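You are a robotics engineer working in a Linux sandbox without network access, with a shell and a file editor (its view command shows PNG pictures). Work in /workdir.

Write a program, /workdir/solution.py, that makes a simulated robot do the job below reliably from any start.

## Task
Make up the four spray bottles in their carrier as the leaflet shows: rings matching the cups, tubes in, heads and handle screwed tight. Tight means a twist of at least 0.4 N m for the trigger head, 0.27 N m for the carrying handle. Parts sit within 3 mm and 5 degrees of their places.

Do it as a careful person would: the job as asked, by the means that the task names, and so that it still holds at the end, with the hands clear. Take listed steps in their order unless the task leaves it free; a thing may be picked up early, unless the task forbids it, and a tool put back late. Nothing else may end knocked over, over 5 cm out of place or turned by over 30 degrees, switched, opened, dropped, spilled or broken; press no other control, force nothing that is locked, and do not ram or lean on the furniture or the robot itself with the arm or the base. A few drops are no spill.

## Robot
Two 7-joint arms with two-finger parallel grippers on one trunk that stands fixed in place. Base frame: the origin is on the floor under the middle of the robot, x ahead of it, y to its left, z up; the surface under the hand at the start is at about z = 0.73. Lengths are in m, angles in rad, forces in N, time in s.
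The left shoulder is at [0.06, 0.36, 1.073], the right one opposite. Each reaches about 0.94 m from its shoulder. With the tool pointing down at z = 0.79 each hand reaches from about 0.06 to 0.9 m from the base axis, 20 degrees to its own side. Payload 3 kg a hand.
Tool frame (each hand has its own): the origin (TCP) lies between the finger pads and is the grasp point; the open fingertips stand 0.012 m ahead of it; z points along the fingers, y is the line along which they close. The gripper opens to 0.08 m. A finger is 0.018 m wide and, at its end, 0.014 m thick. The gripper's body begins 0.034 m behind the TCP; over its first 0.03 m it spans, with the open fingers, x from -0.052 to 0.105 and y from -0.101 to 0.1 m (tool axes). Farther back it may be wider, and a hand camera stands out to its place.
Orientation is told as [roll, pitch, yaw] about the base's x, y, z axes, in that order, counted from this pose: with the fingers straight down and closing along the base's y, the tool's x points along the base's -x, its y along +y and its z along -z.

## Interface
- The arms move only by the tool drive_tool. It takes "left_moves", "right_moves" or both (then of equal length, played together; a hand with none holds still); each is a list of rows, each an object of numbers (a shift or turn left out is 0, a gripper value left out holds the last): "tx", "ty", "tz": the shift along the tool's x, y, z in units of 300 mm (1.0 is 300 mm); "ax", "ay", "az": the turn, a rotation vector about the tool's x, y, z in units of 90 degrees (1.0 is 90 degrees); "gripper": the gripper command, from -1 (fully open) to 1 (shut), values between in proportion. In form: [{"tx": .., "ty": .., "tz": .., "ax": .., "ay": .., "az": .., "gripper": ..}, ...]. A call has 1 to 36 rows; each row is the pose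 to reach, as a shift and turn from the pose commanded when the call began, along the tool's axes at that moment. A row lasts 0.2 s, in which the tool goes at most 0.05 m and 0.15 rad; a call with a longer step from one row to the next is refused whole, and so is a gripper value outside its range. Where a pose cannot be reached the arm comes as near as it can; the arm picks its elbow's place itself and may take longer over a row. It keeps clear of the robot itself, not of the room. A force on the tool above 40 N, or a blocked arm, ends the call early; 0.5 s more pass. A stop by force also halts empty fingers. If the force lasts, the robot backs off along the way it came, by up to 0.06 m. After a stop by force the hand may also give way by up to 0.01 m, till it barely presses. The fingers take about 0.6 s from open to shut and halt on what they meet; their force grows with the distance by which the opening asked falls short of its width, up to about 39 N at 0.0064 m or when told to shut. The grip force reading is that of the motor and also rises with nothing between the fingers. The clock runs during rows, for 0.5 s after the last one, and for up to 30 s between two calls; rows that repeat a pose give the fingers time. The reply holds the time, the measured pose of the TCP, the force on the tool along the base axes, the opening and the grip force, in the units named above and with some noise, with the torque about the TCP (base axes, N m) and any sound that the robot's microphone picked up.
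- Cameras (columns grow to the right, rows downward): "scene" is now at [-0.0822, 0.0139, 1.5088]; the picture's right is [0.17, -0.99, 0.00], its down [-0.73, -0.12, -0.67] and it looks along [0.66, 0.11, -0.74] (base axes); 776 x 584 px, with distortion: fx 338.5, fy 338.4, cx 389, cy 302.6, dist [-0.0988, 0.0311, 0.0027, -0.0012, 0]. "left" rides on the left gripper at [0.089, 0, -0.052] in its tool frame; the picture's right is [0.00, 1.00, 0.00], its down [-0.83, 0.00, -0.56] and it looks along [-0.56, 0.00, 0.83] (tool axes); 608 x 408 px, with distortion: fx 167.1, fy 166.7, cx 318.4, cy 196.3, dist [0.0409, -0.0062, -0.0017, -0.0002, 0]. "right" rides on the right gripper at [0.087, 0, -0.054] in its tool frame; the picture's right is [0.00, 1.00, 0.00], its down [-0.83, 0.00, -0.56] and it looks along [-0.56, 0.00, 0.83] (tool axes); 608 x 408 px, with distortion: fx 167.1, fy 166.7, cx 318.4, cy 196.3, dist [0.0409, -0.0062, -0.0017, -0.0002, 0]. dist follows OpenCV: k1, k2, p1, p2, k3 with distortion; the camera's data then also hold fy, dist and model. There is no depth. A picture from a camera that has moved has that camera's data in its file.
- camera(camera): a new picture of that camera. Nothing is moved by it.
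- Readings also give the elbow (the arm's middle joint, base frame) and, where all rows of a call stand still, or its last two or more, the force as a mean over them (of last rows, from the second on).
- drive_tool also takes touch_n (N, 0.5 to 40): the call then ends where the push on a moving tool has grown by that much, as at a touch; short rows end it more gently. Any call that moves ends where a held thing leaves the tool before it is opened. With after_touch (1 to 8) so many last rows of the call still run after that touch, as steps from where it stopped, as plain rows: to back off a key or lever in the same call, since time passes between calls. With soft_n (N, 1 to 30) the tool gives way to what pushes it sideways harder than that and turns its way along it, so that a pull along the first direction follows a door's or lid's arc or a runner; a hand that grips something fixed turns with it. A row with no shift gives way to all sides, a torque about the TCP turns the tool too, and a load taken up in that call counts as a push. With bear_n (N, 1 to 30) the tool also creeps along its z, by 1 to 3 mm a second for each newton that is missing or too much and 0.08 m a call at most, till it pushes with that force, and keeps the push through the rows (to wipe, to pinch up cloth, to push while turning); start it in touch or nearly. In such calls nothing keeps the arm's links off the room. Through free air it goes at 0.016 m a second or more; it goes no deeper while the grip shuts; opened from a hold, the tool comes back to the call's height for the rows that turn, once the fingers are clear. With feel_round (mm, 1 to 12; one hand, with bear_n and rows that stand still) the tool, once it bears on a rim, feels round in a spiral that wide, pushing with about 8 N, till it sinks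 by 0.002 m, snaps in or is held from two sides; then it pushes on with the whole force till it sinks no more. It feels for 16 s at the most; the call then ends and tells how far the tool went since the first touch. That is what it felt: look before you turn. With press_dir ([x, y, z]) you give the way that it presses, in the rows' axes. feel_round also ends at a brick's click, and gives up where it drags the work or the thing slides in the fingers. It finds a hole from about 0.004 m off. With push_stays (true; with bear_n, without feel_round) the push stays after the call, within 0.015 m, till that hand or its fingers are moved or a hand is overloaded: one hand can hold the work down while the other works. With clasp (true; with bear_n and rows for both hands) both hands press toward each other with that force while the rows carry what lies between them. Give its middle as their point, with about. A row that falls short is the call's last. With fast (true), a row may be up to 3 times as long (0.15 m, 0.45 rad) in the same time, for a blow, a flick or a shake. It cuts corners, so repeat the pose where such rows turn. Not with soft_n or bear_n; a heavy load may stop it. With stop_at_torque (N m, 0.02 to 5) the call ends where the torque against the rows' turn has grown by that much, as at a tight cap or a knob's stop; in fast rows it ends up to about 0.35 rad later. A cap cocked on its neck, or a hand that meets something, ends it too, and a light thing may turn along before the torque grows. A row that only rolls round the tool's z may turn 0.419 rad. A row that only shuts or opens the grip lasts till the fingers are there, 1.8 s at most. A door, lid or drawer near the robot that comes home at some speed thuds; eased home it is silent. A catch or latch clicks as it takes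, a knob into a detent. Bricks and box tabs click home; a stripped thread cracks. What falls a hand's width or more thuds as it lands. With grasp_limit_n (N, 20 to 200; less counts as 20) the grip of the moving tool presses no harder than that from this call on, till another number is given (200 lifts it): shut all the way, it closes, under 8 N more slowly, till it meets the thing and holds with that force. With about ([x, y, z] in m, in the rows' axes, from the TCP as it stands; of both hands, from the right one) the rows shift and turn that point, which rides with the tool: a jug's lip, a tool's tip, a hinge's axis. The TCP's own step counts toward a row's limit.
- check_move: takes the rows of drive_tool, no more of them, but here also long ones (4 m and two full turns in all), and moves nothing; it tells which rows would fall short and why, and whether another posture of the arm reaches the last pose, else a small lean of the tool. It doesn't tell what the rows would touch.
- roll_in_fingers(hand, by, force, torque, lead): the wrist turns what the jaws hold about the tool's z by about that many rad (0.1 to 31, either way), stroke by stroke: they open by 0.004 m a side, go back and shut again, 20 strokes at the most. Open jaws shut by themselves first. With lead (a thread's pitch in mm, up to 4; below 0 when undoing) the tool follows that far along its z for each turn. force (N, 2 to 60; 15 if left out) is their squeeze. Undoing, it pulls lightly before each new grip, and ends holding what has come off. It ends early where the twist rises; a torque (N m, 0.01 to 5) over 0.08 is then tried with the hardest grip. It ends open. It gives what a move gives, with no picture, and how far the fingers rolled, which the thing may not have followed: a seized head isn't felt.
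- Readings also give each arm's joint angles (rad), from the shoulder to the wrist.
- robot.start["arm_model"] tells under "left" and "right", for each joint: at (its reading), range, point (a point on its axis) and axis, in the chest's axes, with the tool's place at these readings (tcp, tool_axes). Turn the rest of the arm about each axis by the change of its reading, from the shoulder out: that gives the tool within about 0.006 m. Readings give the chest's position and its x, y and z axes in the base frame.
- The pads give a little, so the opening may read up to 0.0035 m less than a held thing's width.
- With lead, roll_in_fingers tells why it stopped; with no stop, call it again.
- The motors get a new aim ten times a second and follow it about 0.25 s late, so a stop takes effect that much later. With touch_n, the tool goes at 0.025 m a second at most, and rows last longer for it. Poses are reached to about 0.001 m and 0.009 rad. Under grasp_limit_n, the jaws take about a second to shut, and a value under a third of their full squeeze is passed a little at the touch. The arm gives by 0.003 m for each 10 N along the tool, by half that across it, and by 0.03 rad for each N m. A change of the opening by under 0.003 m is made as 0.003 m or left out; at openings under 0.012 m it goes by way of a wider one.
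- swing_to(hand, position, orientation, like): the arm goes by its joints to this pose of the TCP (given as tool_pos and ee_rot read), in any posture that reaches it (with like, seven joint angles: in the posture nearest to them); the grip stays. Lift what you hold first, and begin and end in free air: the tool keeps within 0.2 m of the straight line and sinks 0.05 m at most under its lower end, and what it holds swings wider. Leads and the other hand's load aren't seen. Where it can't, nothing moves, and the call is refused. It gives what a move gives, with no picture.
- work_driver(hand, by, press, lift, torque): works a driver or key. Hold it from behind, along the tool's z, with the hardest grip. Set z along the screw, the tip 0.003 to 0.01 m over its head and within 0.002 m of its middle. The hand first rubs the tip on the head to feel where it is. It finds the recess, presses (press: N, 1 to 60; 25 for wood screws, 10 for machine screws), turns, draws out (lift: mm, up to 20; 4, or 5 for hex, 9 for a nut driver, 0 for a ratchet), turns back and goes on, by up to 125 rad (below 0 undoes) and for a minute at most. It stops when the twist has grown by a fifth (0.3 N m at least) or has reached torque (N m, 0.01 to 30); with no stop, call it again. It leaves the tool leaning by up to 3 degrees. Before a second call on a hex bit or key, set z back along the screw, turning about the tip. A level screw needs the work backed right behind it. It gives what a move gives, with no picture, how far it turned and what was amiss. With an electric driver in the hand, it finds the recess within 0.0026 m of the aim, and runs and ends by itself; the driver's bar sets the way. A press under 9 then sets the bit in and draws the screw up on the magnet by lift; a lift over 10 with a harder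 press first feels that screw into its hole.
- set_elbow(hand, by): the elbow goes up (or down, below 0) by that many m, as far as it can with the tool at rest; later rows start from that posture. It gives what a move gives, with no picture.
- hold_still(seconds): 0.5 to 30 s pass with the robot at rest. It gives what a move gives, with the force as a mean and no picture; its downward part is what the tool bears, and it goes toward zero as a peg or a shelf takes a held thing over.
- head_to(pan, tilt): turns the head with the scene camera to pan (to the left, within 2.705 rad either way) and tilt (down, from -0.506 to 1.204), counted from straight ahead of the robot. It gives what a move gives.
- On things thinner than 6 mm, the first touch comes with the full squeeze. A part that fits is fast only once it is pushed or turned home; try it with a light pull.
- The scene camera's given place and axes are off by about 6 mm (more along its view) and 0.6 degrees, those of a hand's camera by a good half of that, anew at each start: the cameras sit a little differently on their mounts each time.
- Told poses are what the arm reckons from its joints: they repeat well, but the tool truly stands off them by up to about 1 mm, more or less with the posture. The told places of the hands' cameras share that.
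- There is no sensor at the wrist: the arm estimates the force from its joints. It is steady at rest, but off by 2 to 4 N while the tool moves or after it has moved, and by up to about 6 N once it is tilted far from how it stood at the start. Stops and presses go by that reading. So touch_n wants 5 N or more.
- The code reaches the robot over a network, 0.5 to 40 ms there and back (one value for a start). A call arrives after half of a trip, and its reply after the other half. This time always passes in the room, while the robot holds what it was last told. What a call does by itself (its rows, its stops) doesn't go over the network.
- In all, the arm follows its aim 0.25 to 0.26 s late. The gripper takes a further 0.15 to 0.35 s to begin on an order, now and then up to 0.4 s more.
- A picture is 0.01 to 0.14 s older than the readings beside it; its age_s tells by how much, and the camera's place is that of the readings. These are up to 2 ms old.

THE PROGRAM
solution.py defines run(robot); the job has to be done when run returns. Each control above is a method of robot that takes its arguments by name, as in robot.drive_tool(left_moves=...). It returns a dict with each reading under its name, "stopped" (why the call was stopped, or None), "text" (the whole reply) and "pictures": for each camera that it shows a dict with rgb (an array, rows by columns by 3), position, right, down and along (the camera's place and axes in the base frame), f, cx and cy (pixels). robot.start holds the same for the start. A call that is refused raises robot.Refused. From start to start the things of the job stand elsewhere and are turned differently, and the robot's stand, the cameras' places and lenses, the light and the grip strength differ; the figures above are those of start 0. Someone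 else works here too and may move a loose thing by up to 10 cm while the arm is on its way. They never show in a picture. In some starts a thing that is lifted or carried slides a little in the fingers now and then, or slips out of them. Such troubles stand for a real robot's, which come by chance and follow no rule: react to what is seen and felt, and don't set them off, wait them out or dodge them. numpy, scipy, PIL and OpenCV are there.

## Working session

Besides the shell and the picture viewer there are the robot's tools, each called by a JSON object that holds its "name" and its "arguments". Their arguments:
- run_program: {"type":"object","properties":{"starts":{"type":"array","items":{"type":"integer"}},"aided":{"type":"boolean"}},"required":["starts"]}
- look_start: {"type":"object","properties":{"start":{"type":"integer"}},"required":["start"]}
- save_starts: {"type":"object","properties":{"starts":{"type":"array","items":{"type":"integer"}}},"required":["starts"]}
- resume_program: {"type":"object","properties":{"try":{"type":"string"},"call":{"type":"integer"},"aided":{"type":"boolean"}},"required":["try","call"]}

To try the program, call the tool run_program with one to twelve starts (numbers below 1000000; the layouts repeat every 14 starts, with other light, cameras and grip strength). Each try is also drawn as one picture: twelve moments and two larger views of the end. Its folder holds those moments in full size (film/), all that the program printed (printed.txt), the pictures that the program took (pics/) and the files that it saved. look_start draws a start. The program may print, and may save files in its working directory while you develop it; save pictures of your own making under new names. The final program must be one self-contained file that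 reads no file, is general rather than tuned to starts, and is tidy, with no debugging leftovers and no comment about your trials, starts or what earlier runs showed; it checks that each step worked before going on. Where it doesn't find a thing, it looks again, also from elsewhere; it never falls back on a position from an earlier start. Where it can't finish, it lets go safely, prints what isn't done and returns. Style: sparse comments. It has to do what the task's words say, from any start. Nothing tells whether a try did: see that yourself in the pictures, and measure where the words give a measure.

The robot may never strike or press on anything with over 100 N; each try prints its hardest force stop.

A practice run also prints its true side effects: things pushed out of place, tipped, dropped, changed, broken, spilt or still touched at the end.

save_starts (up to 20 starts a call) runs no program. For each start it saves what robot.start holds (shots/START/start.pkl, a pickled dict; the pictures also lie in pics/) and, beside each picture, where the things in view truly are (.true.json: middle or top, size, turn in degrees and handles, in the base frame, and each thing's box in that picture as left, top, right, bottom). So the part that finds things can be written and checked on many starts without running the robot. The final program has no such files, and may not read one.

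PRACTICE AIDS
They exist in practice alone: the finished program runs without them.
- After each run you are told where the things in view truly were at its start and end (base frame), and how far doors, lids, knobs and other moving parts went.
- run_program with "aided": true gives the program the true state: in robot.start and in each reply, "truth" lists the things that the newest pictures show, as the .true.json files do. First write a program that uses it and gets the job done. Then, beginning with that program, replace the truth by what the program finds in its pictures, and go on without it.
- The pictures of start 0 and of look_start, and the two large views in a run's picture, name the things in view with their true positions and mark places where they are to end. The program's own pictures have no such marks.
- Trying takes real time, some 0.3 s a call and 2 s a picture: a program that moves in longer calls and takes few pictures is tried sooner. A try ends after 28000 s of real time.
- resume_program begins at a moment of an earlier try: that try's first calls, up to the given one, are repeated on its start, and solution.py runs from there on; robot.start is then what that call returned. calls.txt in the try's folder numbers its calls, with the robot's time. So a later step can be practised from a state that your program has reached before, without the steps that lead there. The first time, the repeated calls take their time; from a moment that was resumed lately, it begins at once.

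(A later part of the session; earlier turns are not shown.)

View /workdir/dev/a.png

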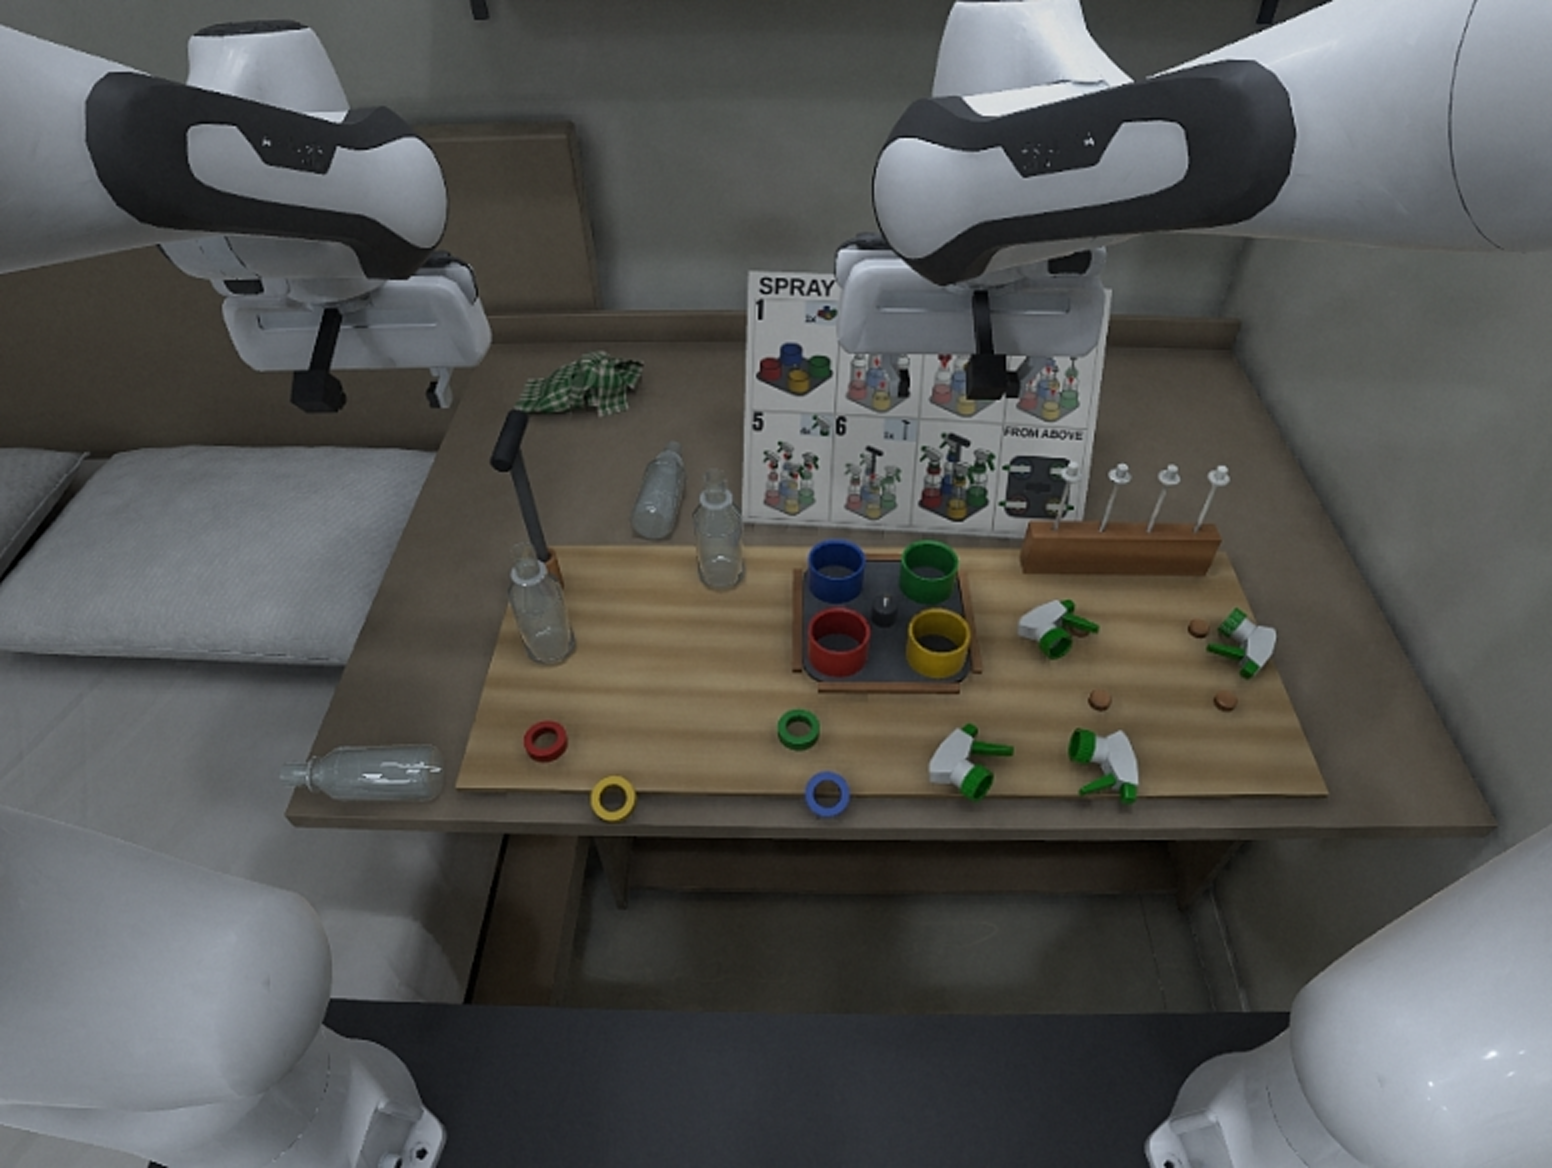

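```bash
cd /workdir; cat > dev/base.py <<'E'
import numpy as np, cv2, pickle, time
from scipy.spatial.transform import Rotation as Rot
R0=np.diag([-1.,1.,-1.])
def rot(v): return Rot.from_rotvec(np.asarray(v,float)).as_matrix()
def Rz(a): return rot([0,0,a])
def Ry(a): return rot([0,a,0])
def Rx(a): return rot([a,0,0])
def unit(v): v=np.asarray(v,float); return v/np.linalg.norm(v)
D=np.pi/180
class Bot:
    def __init__(s,robot):
        s.r=robot; s.last=robot.start; s.n=0; s.shots=[]
    def pose(s,h):
        return np.array(s.last[h+'_tool_pos'],float), Rot.from_euler('xyz',s.last[h+'_ee_rot']).as_matrix()@R0
    def do(s,name,**k):
        s.last=getattr(s.r,name)(**k); return s.last
    def move(s,h,p=None,R=None,grip=None,step=0.04,astep=0.13,hold=0,**k):
        for it in range(10):
            p0,Ra=s.pose(h)
            pp=p0 if p is None else np.asarray(p,float); RR=Ra if R is None else R
            d=Ra.T@(pp-p0); w=Rot.from_matrix(Ra.T@RR).as_rotvec()
            n=max(1,int(np.ceil(max(np.linalg.norm(d)/step,np.linalg.norm(w)/astep))))
            rows=[]
            for i in range(1,min(n,36)+1):
                f=i/n
                row=dict(zip(('tx','ty','tz','ax','ay','az'),[float(v) for v in np.r_[d*f/0.3,w*f/(np.pi/2)]]))
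                if grip is not None: row['gripper']=float(grip)
                rows.append(row)
            rows+= [rows[-1]]*min(hold,36-len(rows))
            r=s.do('drive_tool',**{h+'_moves':rows},**k)
            if n<=36 or r['stopped']: break
        p1,R1=s.pose(h)
        e=np.linalg.norm(p1-pp); ea=np.linalg.norm(Rot.from_matrix(R1.T@RR).as_rotvec())
        if e>0.003 or ea>0.03 or r['stopped']: print('move',h,'err',np.round(p1-pp,4),round(ea,3),r['stopped'])
        return r
    def shot(s,c,tag=''):
        r=s.do('camera',camera=c); pic=dict(r['pictures'][c]); pic['tag']=tag; pic['cam']=c; pic['truth']=r.get('truth')
        if c!='scene': pic['pose']=s.pose(c)
        s.shots.append(pic); return pic
    def save(s):
        pickle.dump(s.shots,open('shots.pkl','wb'))
def lookpose(campos,along,up_hint):
    # tool pose with camera at campos looking along; picture's down is near up_hint
    a=unit(along); d=np.asarray(up_hint,float); d=unit(d-a*(a@d)); r=np.cross(d,a)
    C=np.c_[r,d,a]; Ct=np.c_[[0,1,0],[-0.8267,0,-0.5627],[-0.5627,0,0.8267]]
    R=Rot.from_matrix(C@Ct.T).as_matrix()
    return np.asarray(campos)-R@np.array([0.088,0,-0.053]),R
E
cat > dev/e1.py <<'E'
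def run(robot):
    import os
    print(os.getcwd(), os.listdir('.'), os.path.exists('/workdir/dev'))
    print(robot.start.get('truth'))
    b=Bot(robot)
    t0=time.time()
    r=b.move('right',[0.5,-0.35,1.1],R0)
    print(r['text'], r.keys(), r['pictures'].keys(), time.time()-t0)
    b.move('left',[0.5,0.45,1.1],R0)
    b.shot('scene'); print(time.time()-t0)
    print(b.last['text'])
    for (y,z) in [(0.03,0.95),(0.0,0.91),(-0.07,0.91),(-0.07,0.85)]:
        p,R=lookpose([0.70,y,z],[1,0,-0.5],[0,0,1]); print(p)
        b.move('right',p+[0,0,0.0],R)
        b.shot('right')
    b.move('right',[0.5,-0.2,1.1],R0)
    print(time.time()-t0)
    b.save()
E
python3 - <<'E'
import pickle,numpy as np,cv2
d=pickle.load(open('/workdir/shots/1/start.pkl','rb')); p=d['pictures']['scene']
K=np.array([[p['f'],0,p['cx']],[0,p['fy'],p['cy']],[0,0,1]])
def ray(u,v):
    x=cv2.undistortPoints(np.array([[[u,v]]],float),K,p['dist'])[0,0]; return p['right']*x[0]+p['down']*x[1]+p['along']
for uv,z in [((322,268),.73),((470,265),.73),((384,287),.785),((427,289),.785),((380,315),.785),((425,318),.785),((258,279),.741)]:
    r=ray(*uv); print(uv,p['position']+r*(z-p['position'][2])/r[2])
for uv in [(315,156),(473,152)]:
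  for x in (0.85,0.88,0.9):
    r=ray(*uv); print(uv,p['position']+r*(x-p['position'][0])/r[0])
E
```

```text
(322, 268) [0.81547296 0.29702417 0.73      ]
(470, 265) [ 0.87433906 -0.12240085  0.73      ]
(384, 287) [0.69667792 0.10525128 0.785     ]
(427, 289) [ 0.70099021 -0.00264438  0.785     ]
(380, 315) [0.5997158  0.10346164 0.785     ]
(425, 318) [ 0.60140498 -0.00232358  0.785     ]
(258, 279) [0.73955573 0.45879354 0.741     ]
(315, 156) [0.85       0.28675279 1.05371127]
(315, 156) [0.88       0.29571898 1.03888602]
(315, 156) [0.9        0.30169643 1.02900251]
(473, 152) [ 0.85       -0.08352124  1.08325299]
(473, 152) [ 0.88       -0.08651224  1.06938172]
(473, 152) [ 0.9        -0.08850624  1.06013421]
```

```bash
cd /workdir; cat > dev/e1.py <<'E'
def run(robot):
    import os
    print(os.getcwd(), os.listdir('.'), os.path.exists('/workdir/dev'))
    print(robot.start.get('truth'))
    b=Bot(robot)
    t0=time.time()
    r=b.move('right',[0.5,-0.35,1.1],R0)
    print(r['text'], r.keys(), r['pictures'].keys(), time.time()-t0)
    b.move('left',[0.5,0.5,1.1],R0)
    b.shot('scene'); print(time.time()-t0)
    print(b.last['text'])
    for (x,y,z,dz) in [(0.72,0.0,0.98,-0.3),(0.72,0.15,0.98,-0.3),(0.72,0.0,0.98,-0.3),(0.74,0.0,0.88,-0.55),(0.76,-0.02,0.84,-0.4),(0.72,0.0,0.98,-0.3)]:
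        p,R=lookpose([x,y,z],[1,0,dz],[0,0,1]); print(p)
        b.move('right',p+[0,0,0.0],R)
        b.shot('right')
    b.move('right',[0.5,-0.2,1.1],R0)
    print(time.time()-t0)
    b.save()
E
cat dev/base.py dev/e1.py > solution.py
```

```text
(no output)
```

{"name": "run_program", "arguments": {"starts": [1], "aided": true}}

```text
start 1: the program crashed; ended at 3 s after 3 calls; force stops 0; side effects: none; picture: runs/003_start1/film.png
truly, at the start (base frame, m): clear bottle middle [0.44, 0.414, 0.816], turned 85.0 degrees; red neck ring middle [0.425, 0.107, 0.747], turned -72.0 degrees; dip tube middle [0.731, -0.143, 0.818], turned -90.0 degrees; clear bottle middle [0.562, 0.35, 0.816], turned -83.0 degrees; blue neck ring middle [0.486, 0.301, 0.747], turned 41.0 degrees; dip tube middle [0.73, -0.197, 0.818], turned -90.0 degrees; clear bottle middle [0.723, 0.197, 0.816], turned 59.0 degrees; yellow neck ring middle [0.547, 0.458, 0.747], turned 74.0 degrees; dip tube middle [0.729, -0.251, 0.818], turned -90.0 degrees; clear bottle middle [0.739, 0.379, 0.816], turned -169.0 degrees; green neck ring middle [0.598, 0.233, 0.747], turned 32.0 degrees; dip tube middle [0.73, -0.307, 0.818], turned -90.0 degrees; trigger head middle [0.501, -0.055, 0.754], turned -7.0 degrees; trigger head middle [0.612, -0.097, 0.754], turned -79.0 degrees; trigger head middle [0.498, -0.379, 0.75], turned 72.0 degrees; trigger head middle [0.513, -0.122, 0.754], turned -7.0 degrees
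truly, at the end (base frame, m): clear bottle middle [0.44, 0.414, 0.816], turned 85.0 degrees; red neck ring middle [0.425, 0.107, 0.747], turned -72.0 degrees; dip tube middle [0.731, -0.143, 0.818], turned -90.0 degrees; clear bottle middle [0.562, 0.35, 0.816], turned -83.0 degrees; blue neck ring middle [0.486, 0.301, 0.747], turned 41.0 degrees; dip tube middle [0.73, -0.197, 0.818], turned -90.0 degrees; clear bottle middle [0.723, 0.197, 0.816], turned 59.0 degrees; yellow neck ring middle [0.547, 0.458, 0.747], turned 74.0 degrees; dip tube middle [0.729, -0.251, 0.818], turned -90.0 degrees; clear bottle middle [0.739, 0.379, 0.816], turned -169.0 degrees; green neck ring middle [0.598, 0.233, 0.747], turned 32.0 degrees; dip tube middle [0.73, -0.307, 0.818], turned -90.0 degrees; trigger head middle [0.501, -0.055, 0.754], turned -7.0 degrees; trigger head middle [0.612, -0.097, 0.754], turned -79.0 degrees; trigger head middle [0.498, -0.379, 0.75], turned 72.0 degrees; trigger head middle [0.513, -0.122, 0.754], turned -7.0 degrees
, 0.032, 0.06], 'yaw': -7.0, 'tilt': 99, 'foot_top_z': [0.734, 0.775]}, {'name': 'trigger head', 'centre': [0.612, -0.097, 0.754], 'size': [0.079, 0.032, 0.06], 'yaw': -79.0, 'tilt': 99, 'foot_top_z': [0.734, 0.775]}, {'name': 'trigger head', 'centre': [0.498, -0.379, 0.75], 'size': [0.079, 0.032, 0.06], 'yaw': 72.0, 'tilt': 97, 'foot_top_z': [0.719, 0.781]}, {'name': 'trigger head', 'centre': [0.513, -0.122, 0.754], 'size': [0.079, 0.032, 0.06], 'yaw': -7.0, 'tilt': 99, 'foot_top_z': [0.734, 0.775]}]
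t: 1.9
left_tool_pos: [0.5274, 0.4102, 1.0497]
left_ee_rot: [0.0, 0.0, 0.0]
left_ft_force: [0.8, -0.4, -1.0]
left_torque: [0.01, 0.14, 0.13]
left_finger_gap: 0.08
left_grip_force: 0.1
left_joint angles: [-0.147, -0.206, 0.04, 2.36, 0.01, 0.99, -0.113]
left_elbow: [0.0761, 0.359, 1.399]
right_tool_pos: [0.5001, -0.3503, 1.0997]
right_ee_rot: [0.002, -0.001, 0.002]
right_ft_force: [1.5, 0.3, 1.7]
right_torque: [-0.05, 0.01, 0.15]
right_finger_gap: 0.08
right_grip_force: 0.1
right_joint angles: [0.134, -0.351, -0.105, 2.367, -0.037, 1.122, 0.051]
right_elbow: [0.03, -0.3729, 1.3979]
right joints allow a turn about the tool's z of: [2.094, -4.538]
chest position: [0.0002, 0.0002, 1.073]
chest axes: [[1.0, -0.0001, -0.0001], [0.0001, 1.0, -0.0002], [0.0001, 0.0002, 1.0]]
head pan, tilt: [0.106, 0.787] dict_keys(['stopped', 'text', 't', 'left_tool_pos', 'left_ee_rot', 'left_ft_force', 'left_torque', 'left_finger_gap', 'left_grip_force', 'left_joint angles', 'left_elbow', 'right_tool_pos', 'right_ee_rot', 'right_ft_force', 'right_torque', 'right_finger_gap', 'right_grip_force', 'right_joint angles', 'right_elbow', "right joints allow a turn about the tool's z of", 'chest position', 'chest axes', 'head pan, tilt', 'truth', 'pictures']) dict_keys([]) 1.1855390071868896
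3.5576000213623047
taken
[0.82172809 0.         0.99429672]
Traceback (most recent call last):
  File "solution.py", line 61, in run
    b.move('right',p+[0,0,0.0],R)
    ~~~~~~^^^^^^^^^^^^^^^^^^^^^^^
  File "solution.py", line 19, in move
    p0,Ra=s.pose(h)
          ~~~~~~^^^
  File "solution.py", line 14, in pose
    return np.array(s.last[h+'_tool_pos'],float), Rot.from_euler('xyz',s.last[h+'_ee_rot']).as_matrix()@R0
                    ~~~~~~^^^^^^^^^^^^^^^
KeyError: 'right_tool_pos'
```

```bash
cd /workdir; head -c 600 runs/003_start1/printed.txt; ls -R runs/003_start1; cat runs/003_start1/calls.txt | cut -c1-300; sed -i "s/r=s.do('camera',camera=c)/r=s.r.camera(camera=c)/" dev/base.py; sed -i "/print(robot.start.get('truth'))/d; s/print(r\['text'\], r.keys.*//" dev/e1.py; cat dev/base.py dev/e1.py > solution.py
```

```text
/workdir/runs/003_start1 ['.link', 'solution.py', 'printed.txt', 'pics'] True
[{'name': 'clear bottle', 'centre': [0.44, 0.414, 0.816], 'size': [0.054, 0.054, 0.15], 'yaw': 85.0, 'tilt': 0, 'foot_top_z': [0.741, 0.891]}, {'name': 'red neck ring', 'centre': [0.425, 0.107, 0.747], 'size': [0.042, 0.042, 0.013], 'yaw': -72.0, 'tilt': 0, 'foot_top_z': [0.741, 0.754]}, {'name': 'dip tube', 'centre': [0.731, -0.143, 0.818], 'size': [0.023, 0.023, 0.154], 'yaw': -90.0, 'tilt': 1, 'foot_top_z': [0.741, 0.895]}, {'name': 'clear bottle', 'centre': [0.562, 0.35, 0.816], 'size': [0.054, 0.054, 0.15], 'yawruns/003_start1:
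calls.txt
film
film.png
pics
printed.txt
solution.py

runs/003_start1/film:
00_0s.png
01_0s.png
02_0s.png
03_3s.png
04_3s.png
05_3s.png
06_3s.png
07_3s.png
08_3s.png
09_3s.png
10_3s.png
11_3s.png

runs/003_start1/pics:
000_left.json
000_left.png
000_right.json
000_right.png
000_scene.json
000_scene.png
003_scene.json
003_scene.png
1 1.9 s drive_tool
2 3.2 s drive_tool
3 3.3 s camera
```

{"name": "run_program", "arguments": {"starts": [1], "aided": true}}

```text
start 1: the program ran to its end; ended at 18 s after 16 calls; force stops 0; side effects: none; picture: runs/004_start1/film.png
truly, at the start (base frame, m): clear bottle middle [0.44, 0.414, 0.816], turned 85.0 degrees; red neck ring middle [0.425, 0.107, 0.747], turned -72.0 degrees; dip tube middle [0.731, -0.143, 0.818], turned -90.0 degrees; clear bottle middle [0.562, 0.35, 0.816], turned -83.0 degrees; blue neck ring middle [0.486, 0.301, 0.747], turned 41.0 degrees; dip tube middle [0.73, -0.197, 0.818], turned -90.0 degrees; clear bottle middle [0.723, 0.197, 0.816], turned 59.0 degrees; yellow neck ring middle [0.547, 0.458, 0.747], turned 74.0 degrees; dip tube middle [0.729, -0.251, 0.818], turned -90.0 degrees; clear bottle middle [0.739, 0.379, 0.816], turned -169.0 degrees; green neck ring middle [0.598, 0.233, 0.747], turned 32.0 degrees; dip tube middle [0.73, -0.307, 0.818], turned -90.0 degrees; trigger head middle [0.501, -0.055, 0.754], turned -7.0 degrees; trigger head middle [0.612, -0.097, 0.754], turned -79.0 degrees; trigger head middle [0.498, -0.379, 0.75], turned 72.0 degrees; trigger head middle [0.513, -0.122, 0.754], turned -7.0 degrees
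truly, at the end (base frame, m): clear bottle middle [0.44, 0.414, 0.816], turned 85.0 degrees; red neck ring middle [0.425, 0.107, 0.747], turned -72.0 degrees; dip tube middle [0.731, -0.143, 0.818], turned -90.0 degrees; clear bottle middle [0.562, 0.35, 0.816], turned -83.0 degrees; blue neck ring middle [0.486, 0.301, 0.747], turned 41.0 degrees; dip tube middle [0.73, -0.197, 0.818], turned -90.0 degrees; clear bottle middle [0.723, 0.197, 0.816], turned 59.0 degrees; yellow neck ring middle [0.547, 0.458, 0.747], turned 74.0 degrees; dip tube middle [0.729, -0.251, 0.818], turned -90.0 degrees; clear bottle middle [0.739, 0.379, 0.816], turned -169.0 degrees; green neck ring middle [0.598, 0.233, 0.747], turned 32.0 degrees; dip tube middle [0.73, -0.307, 0.818], turned -90.0 degrees; trigger head middle [0.501, -0.055, 0.754], turned -7.0 degrees; trigger head middle [0.612, -0.097, 0.754], turned -79.0 degrees; trigger head middle [0.498, -0.379, 0.75], turned 72.0 degrees; trigger head middle [0.513, -0.122, 0.754], turned -7.0 degrees
/workdir/runs/004_start1 ['.link', 'solution.py', 'printed.txt', 'pics'] True
3.123312473297119
t: 3.2
left_tool_pos: [0.5, 0.5001, 1.1002]
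left_ee_rot: [0.0, 0.0, 0.002]
left_ft_force: [1.0, -1.0, -0.7]
left_torque: [0.13, 0.15, 0.04]
left_finger_gap: 0.08
left_grip_force: 0.0
left_joint angles: [-0.225, -0.281, -0.077, 2.299, -0.023, 1.122, -0.288]
left_elbow: [0.0498, 0.364, 1.3989]
right_tool_pos: [0.4999, -0.3502, 1.1001]
right_ee_rot: [0.0, 0.0, 0.002]
right_ft_force: [1.1, 0.0, -0.1]
right_torque: [0.02, 0.07, 0.19]
right_finger_gap: 0.08
right_grip_force: 0.1
right_joint angles: [0.134, -0.349, -0.103, 2.363, -0.038, 1.126, 0.054]
right_elbow: [0.03, -0.3729, 1.3979]
left joints allow a turn about the tool's z of: [3.491, -2.443]
chest position: [0.0001, 0.0, 1.073]
chest axes: [[1.0, 0.0001, 0.0], [-0.0001, 1.0, 0.0], [0.0, 0.0, 1.0]]
head pan, tilt: [0.106, 0.787]
[0.82172809 0.         0.99429672]
[0.82172809 0.15       0.99429672]
move right err [-0.0015 -0.0268  0.0005] 0.003 None
[0.82172809 0.         0.99429672]
[0.84246339 0.         0.87263434]
[ 0.86259645 -0.02        0.84519319]
[0.82172809 0.         0.99429672]
17.330580711364746
```

```bash
cd /workdir; cat > dev/show.py <<'E'
import pickle,cv2,numpy as np,sys
# show.py run idx,idx,... [cols] [scale] [flip]
run=sys.argv[1]
import glob
d=glob.glob(f'runs/{run}*')[0]
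sh=pickle.load(open(d+'/shots.pkl','rb'))
idx=range(len(sh)) if sys.argv[2]=='all' else [int(i) for i in sys.argv[2].split(',')]
cols=int(sys.argv[3]) if len(sys.argv)>3 else 2
sc=float(sys.argv[4]) if len(sys.argv)>4 else 1
flip=len(sys.argv)>5 and sys.argv[5]=='1'
crop=[int(v) for v in sys.argv[6].split(',')] if len(sys.argv)>6 else None
ims=[]
for i in idx:
    im=np.ascontiguousarray(sh[i]['rgb'][:,:,::-1])
    if crop: im=im[crop[1]:crop[3],crop[0]:crop[2]]
    if flip and sh[i]['cam']!='scene': im=im[::-1,::-1]
    im=cv2.resize(im,None,fx=sc,fy=sc,interpolation=cv2.INTER_CUBIC)
    cv2.putText(im,f"{i} {sh[i].get('tag','')}",(5,18),0,0.55,(0,255,255),1,cv2.LINE_AA); ims.append(im)
H=max(i.shape[0] for i in ims); W=max(i.shape[1] for i in ims)
ims=[cv2.copyMakeBorder(i,0,H-i.shape[0],0,W-i.shape[1],0) for i in ims]
while len(ims)%cols: ims.append(ims[0]*0)
cv2.imwrite('dev/a.png',np.vstack([np.hstack(ims[i:i+cols]) for i in range(0,len(ims),cols)]))
E
python3 dev/show.py 004 1,2,4,5 2 2.2 1 110,60,500,380
```

```text
(no output)
```

View /workdir/dev/a.png

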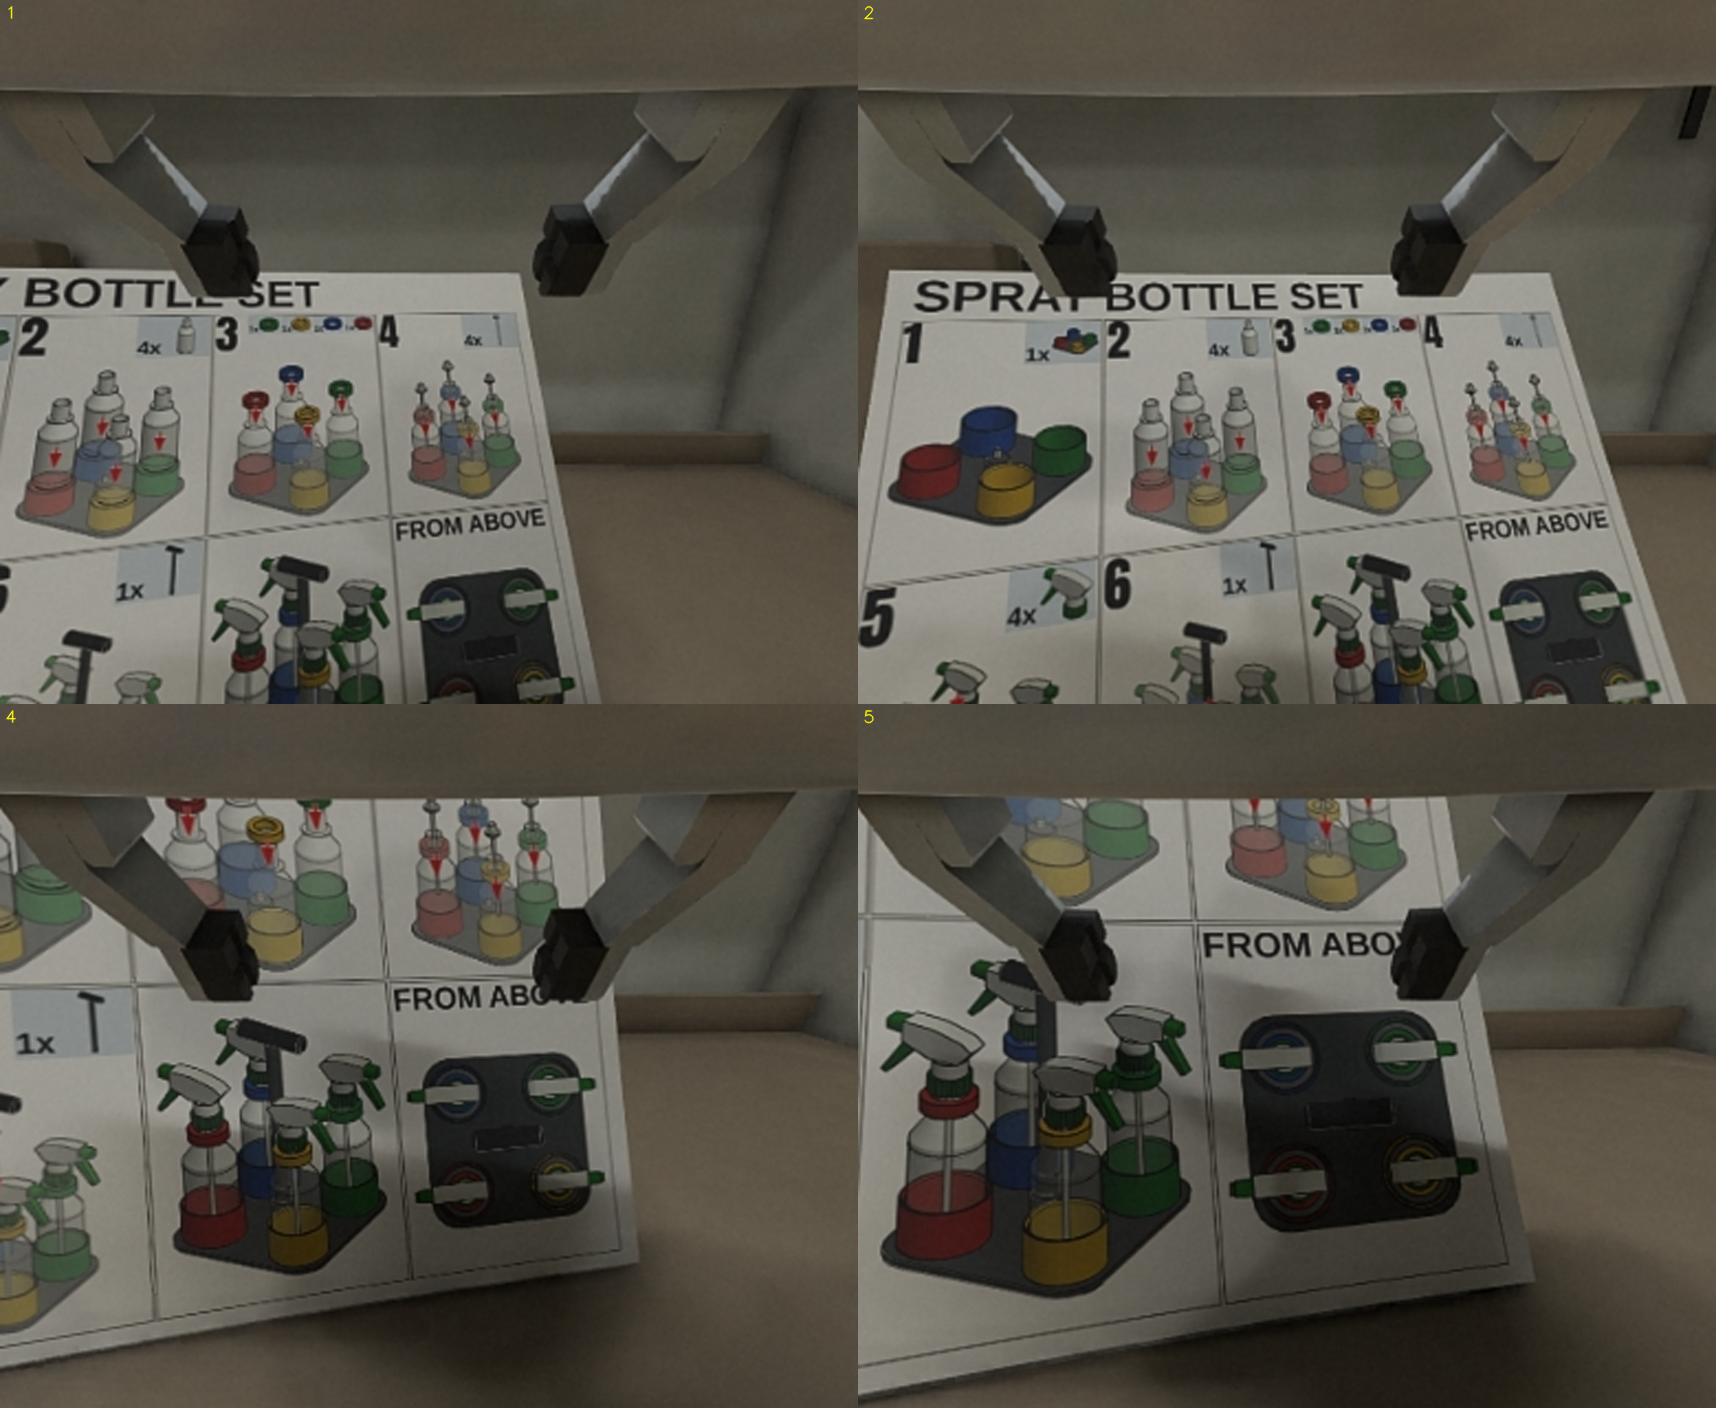

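```bash
cd /workdir; cat > dev/e1.py <<'E'
def run(robot):
    b=Bot(robot)
    def look(h,cam,target,down,tag=''):
        p,R=lookpose(cam,np.subtract(target,cam),down)
        b.move(h,p,R); b.shot(h,tag)
    b.move('right',[0.5,-0.35,1.1],R0,grip=1)
    # carrier
    look('right',[0.56,0.05,0.90],[0.66,0.05,0.75],[1,0,0],'carrier')
    look('right',[0.60,0.05,0.88],[0.66,0.05,0.75],[1,0,0],'carrier')
    look('right',[0.64,0.0,0.88],[0.70,0.0,0.75],[1,0,0],'carrier')
    look('right',[0.55,-0.05,0.85],[0.61,-0.1,0.75],[1,0,0],'head')
    look('right',[0.45,-0.09,0.85],[0.52,-0.09,0.75],[1,0,0],'head')
    look('right',[0.43,-0.38,0.85],[0.50,-0.38,0.75],[1,0,0],'head')
    b.move('right',[0.6,-0.225,1.05],R0)
    look('right',[0.65,-0.225,0.93],[0.73,-0.225,0.88],[0,0,1],'tubes')
    b.move('right',[0.5,-0.35,1.1],R0)
    b.move('left',None,None,grip=1)
    look('left',[0.66,0.2,1.0],[0.86,0.2,0.88],[0,0,1],'leaf')
    look('left',[0.66,0.2,0.94],[0.723,0.197,0.86],[0,0,1],'bottle')
    b.move('left',[0.55,0.35,1.1],R0)
    look('left',[0.62,0.46,1.0],[0.74,0.46,0.92],[0,0,1],'handle')
    b.move('left',[0.5,0.25,1.1],R0)
    look('left',[0.38,0.107,0.83],[0.425,0.107,0.747],[1,0,0],'ring')
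    b.move('left',[0.45,0.15,1.1],R0)
    b.save()
E
cat dev/base.py dev/e1.py > solution.py
```

```text
(no output)
```

{"name": "run_program", "arguments": {"starts": [1]}}

```text
start 1: the program ran to its end; ended at 39 s after 29 calls; force stops 0; side effects: none; picture: runs/005_start1/film.png
truly, at the start (base frame, m): clear bottle middle [0.44, 0.414, 0.816], turned 85.0 degrees; red neck ring middle [0.425, 0.107, 0.747], turned -72.0 degrees; dip tube middle [0.731, -0.143, 0.818], turned -90.0 degrees; clear bottle middle [0.562, 0.35, 0.816], turned -83.0 degrees; blue neck ring middle [0.486, 0.301, 0.747], turned 41.0 degrees; dip tube middle [0.73, -0.197, 0.818], turned -90.0 degrees; clear bottle middle [0.723, 0.197, 0.816], turned 59.0 degrees; yellow neck ring middle [0.547, 0.458, 0.747], turned 74.0 degrees; dip tube middle [0.729, -0.251, 0.818], turned -90.0 degrees; clear bottle middle [0.739, 0.379, 0.816], turned -169.0 degrees; green neck ring middle [0.598, 0.233, 0.747], turned 32.0 degrees; dip tube middle [0.73, -0.307, 0.818], turned -90.0 degrees; trigger head middle [0.501, -0.055, 0.754], turned -7.0 degrees; trigger head middle [0.612, -0.097, 0.754], turned -79.0 degrees; trigger head middle [0.498, -0.379, 0.75], turned 72.0 degrees; trigger head middle [0.513, -0.122, 0.754], turned -7.0 degrees
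truly, at the end (base frame, m): clear bottle middle [0.44, 0.414, 0.816], turned 85.0 degrees; red neck ring middle [0.425, 0.107, 0.747], turned -72.0 degrees; dip tube middle [0.731, -0.143, 0.818], turned -90.0 degrees; clear bottle middle [0.562, 0.35, 0.816], turned -83.0 degrees; blue neck ring middle [0.486, 0.301, 0.747], turned 41.0 degrees; dip tube middle [0.73, -0.197, 0.818], turned -90.0 degrees; clear bottle middle [0.723, 0.197, 0.816], turned 59.0 degrees; yellow neck ring middle [0.547, 0.458, 0.747], turned 74.0 degrees; dip tube middle [0.729, -0.251, 0.818], turned -90.0 degrees; clear bottle middle [0.739, 0.379, 0.816], turned -169.0 degrees; green neck ring middle [0.598, 0.233, 0.747], turned 32.0 degrees; dip tube middle [0.73, -0.307, 0.818], turned -90.0 degrees; trigger head middle [0.501, -0.055, 0.754], turned -7.0 degrees; trigger head middle [0.612, -0.097, 0.754], turned -79.0 degrees; trigger head middle [0.498, -0.379, 0.75], turned 72.0 degrees; trigger head middle [0.513, -0.122, 0.754], turned -7.0 degrees
move right err [ 0.0035 -0.0024  0.    ] 0.005 None
```

```bash
cd /workdir; python3 dev/show.py 005 0,1,2,3,4,5 2 2 1 110,60,530,320; cp dev/a.png dev/b.png;  python3 dev/show.py 005 6,7,8,9,10 2 2 1 110,30,530,330
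```

```text
(no output)
```

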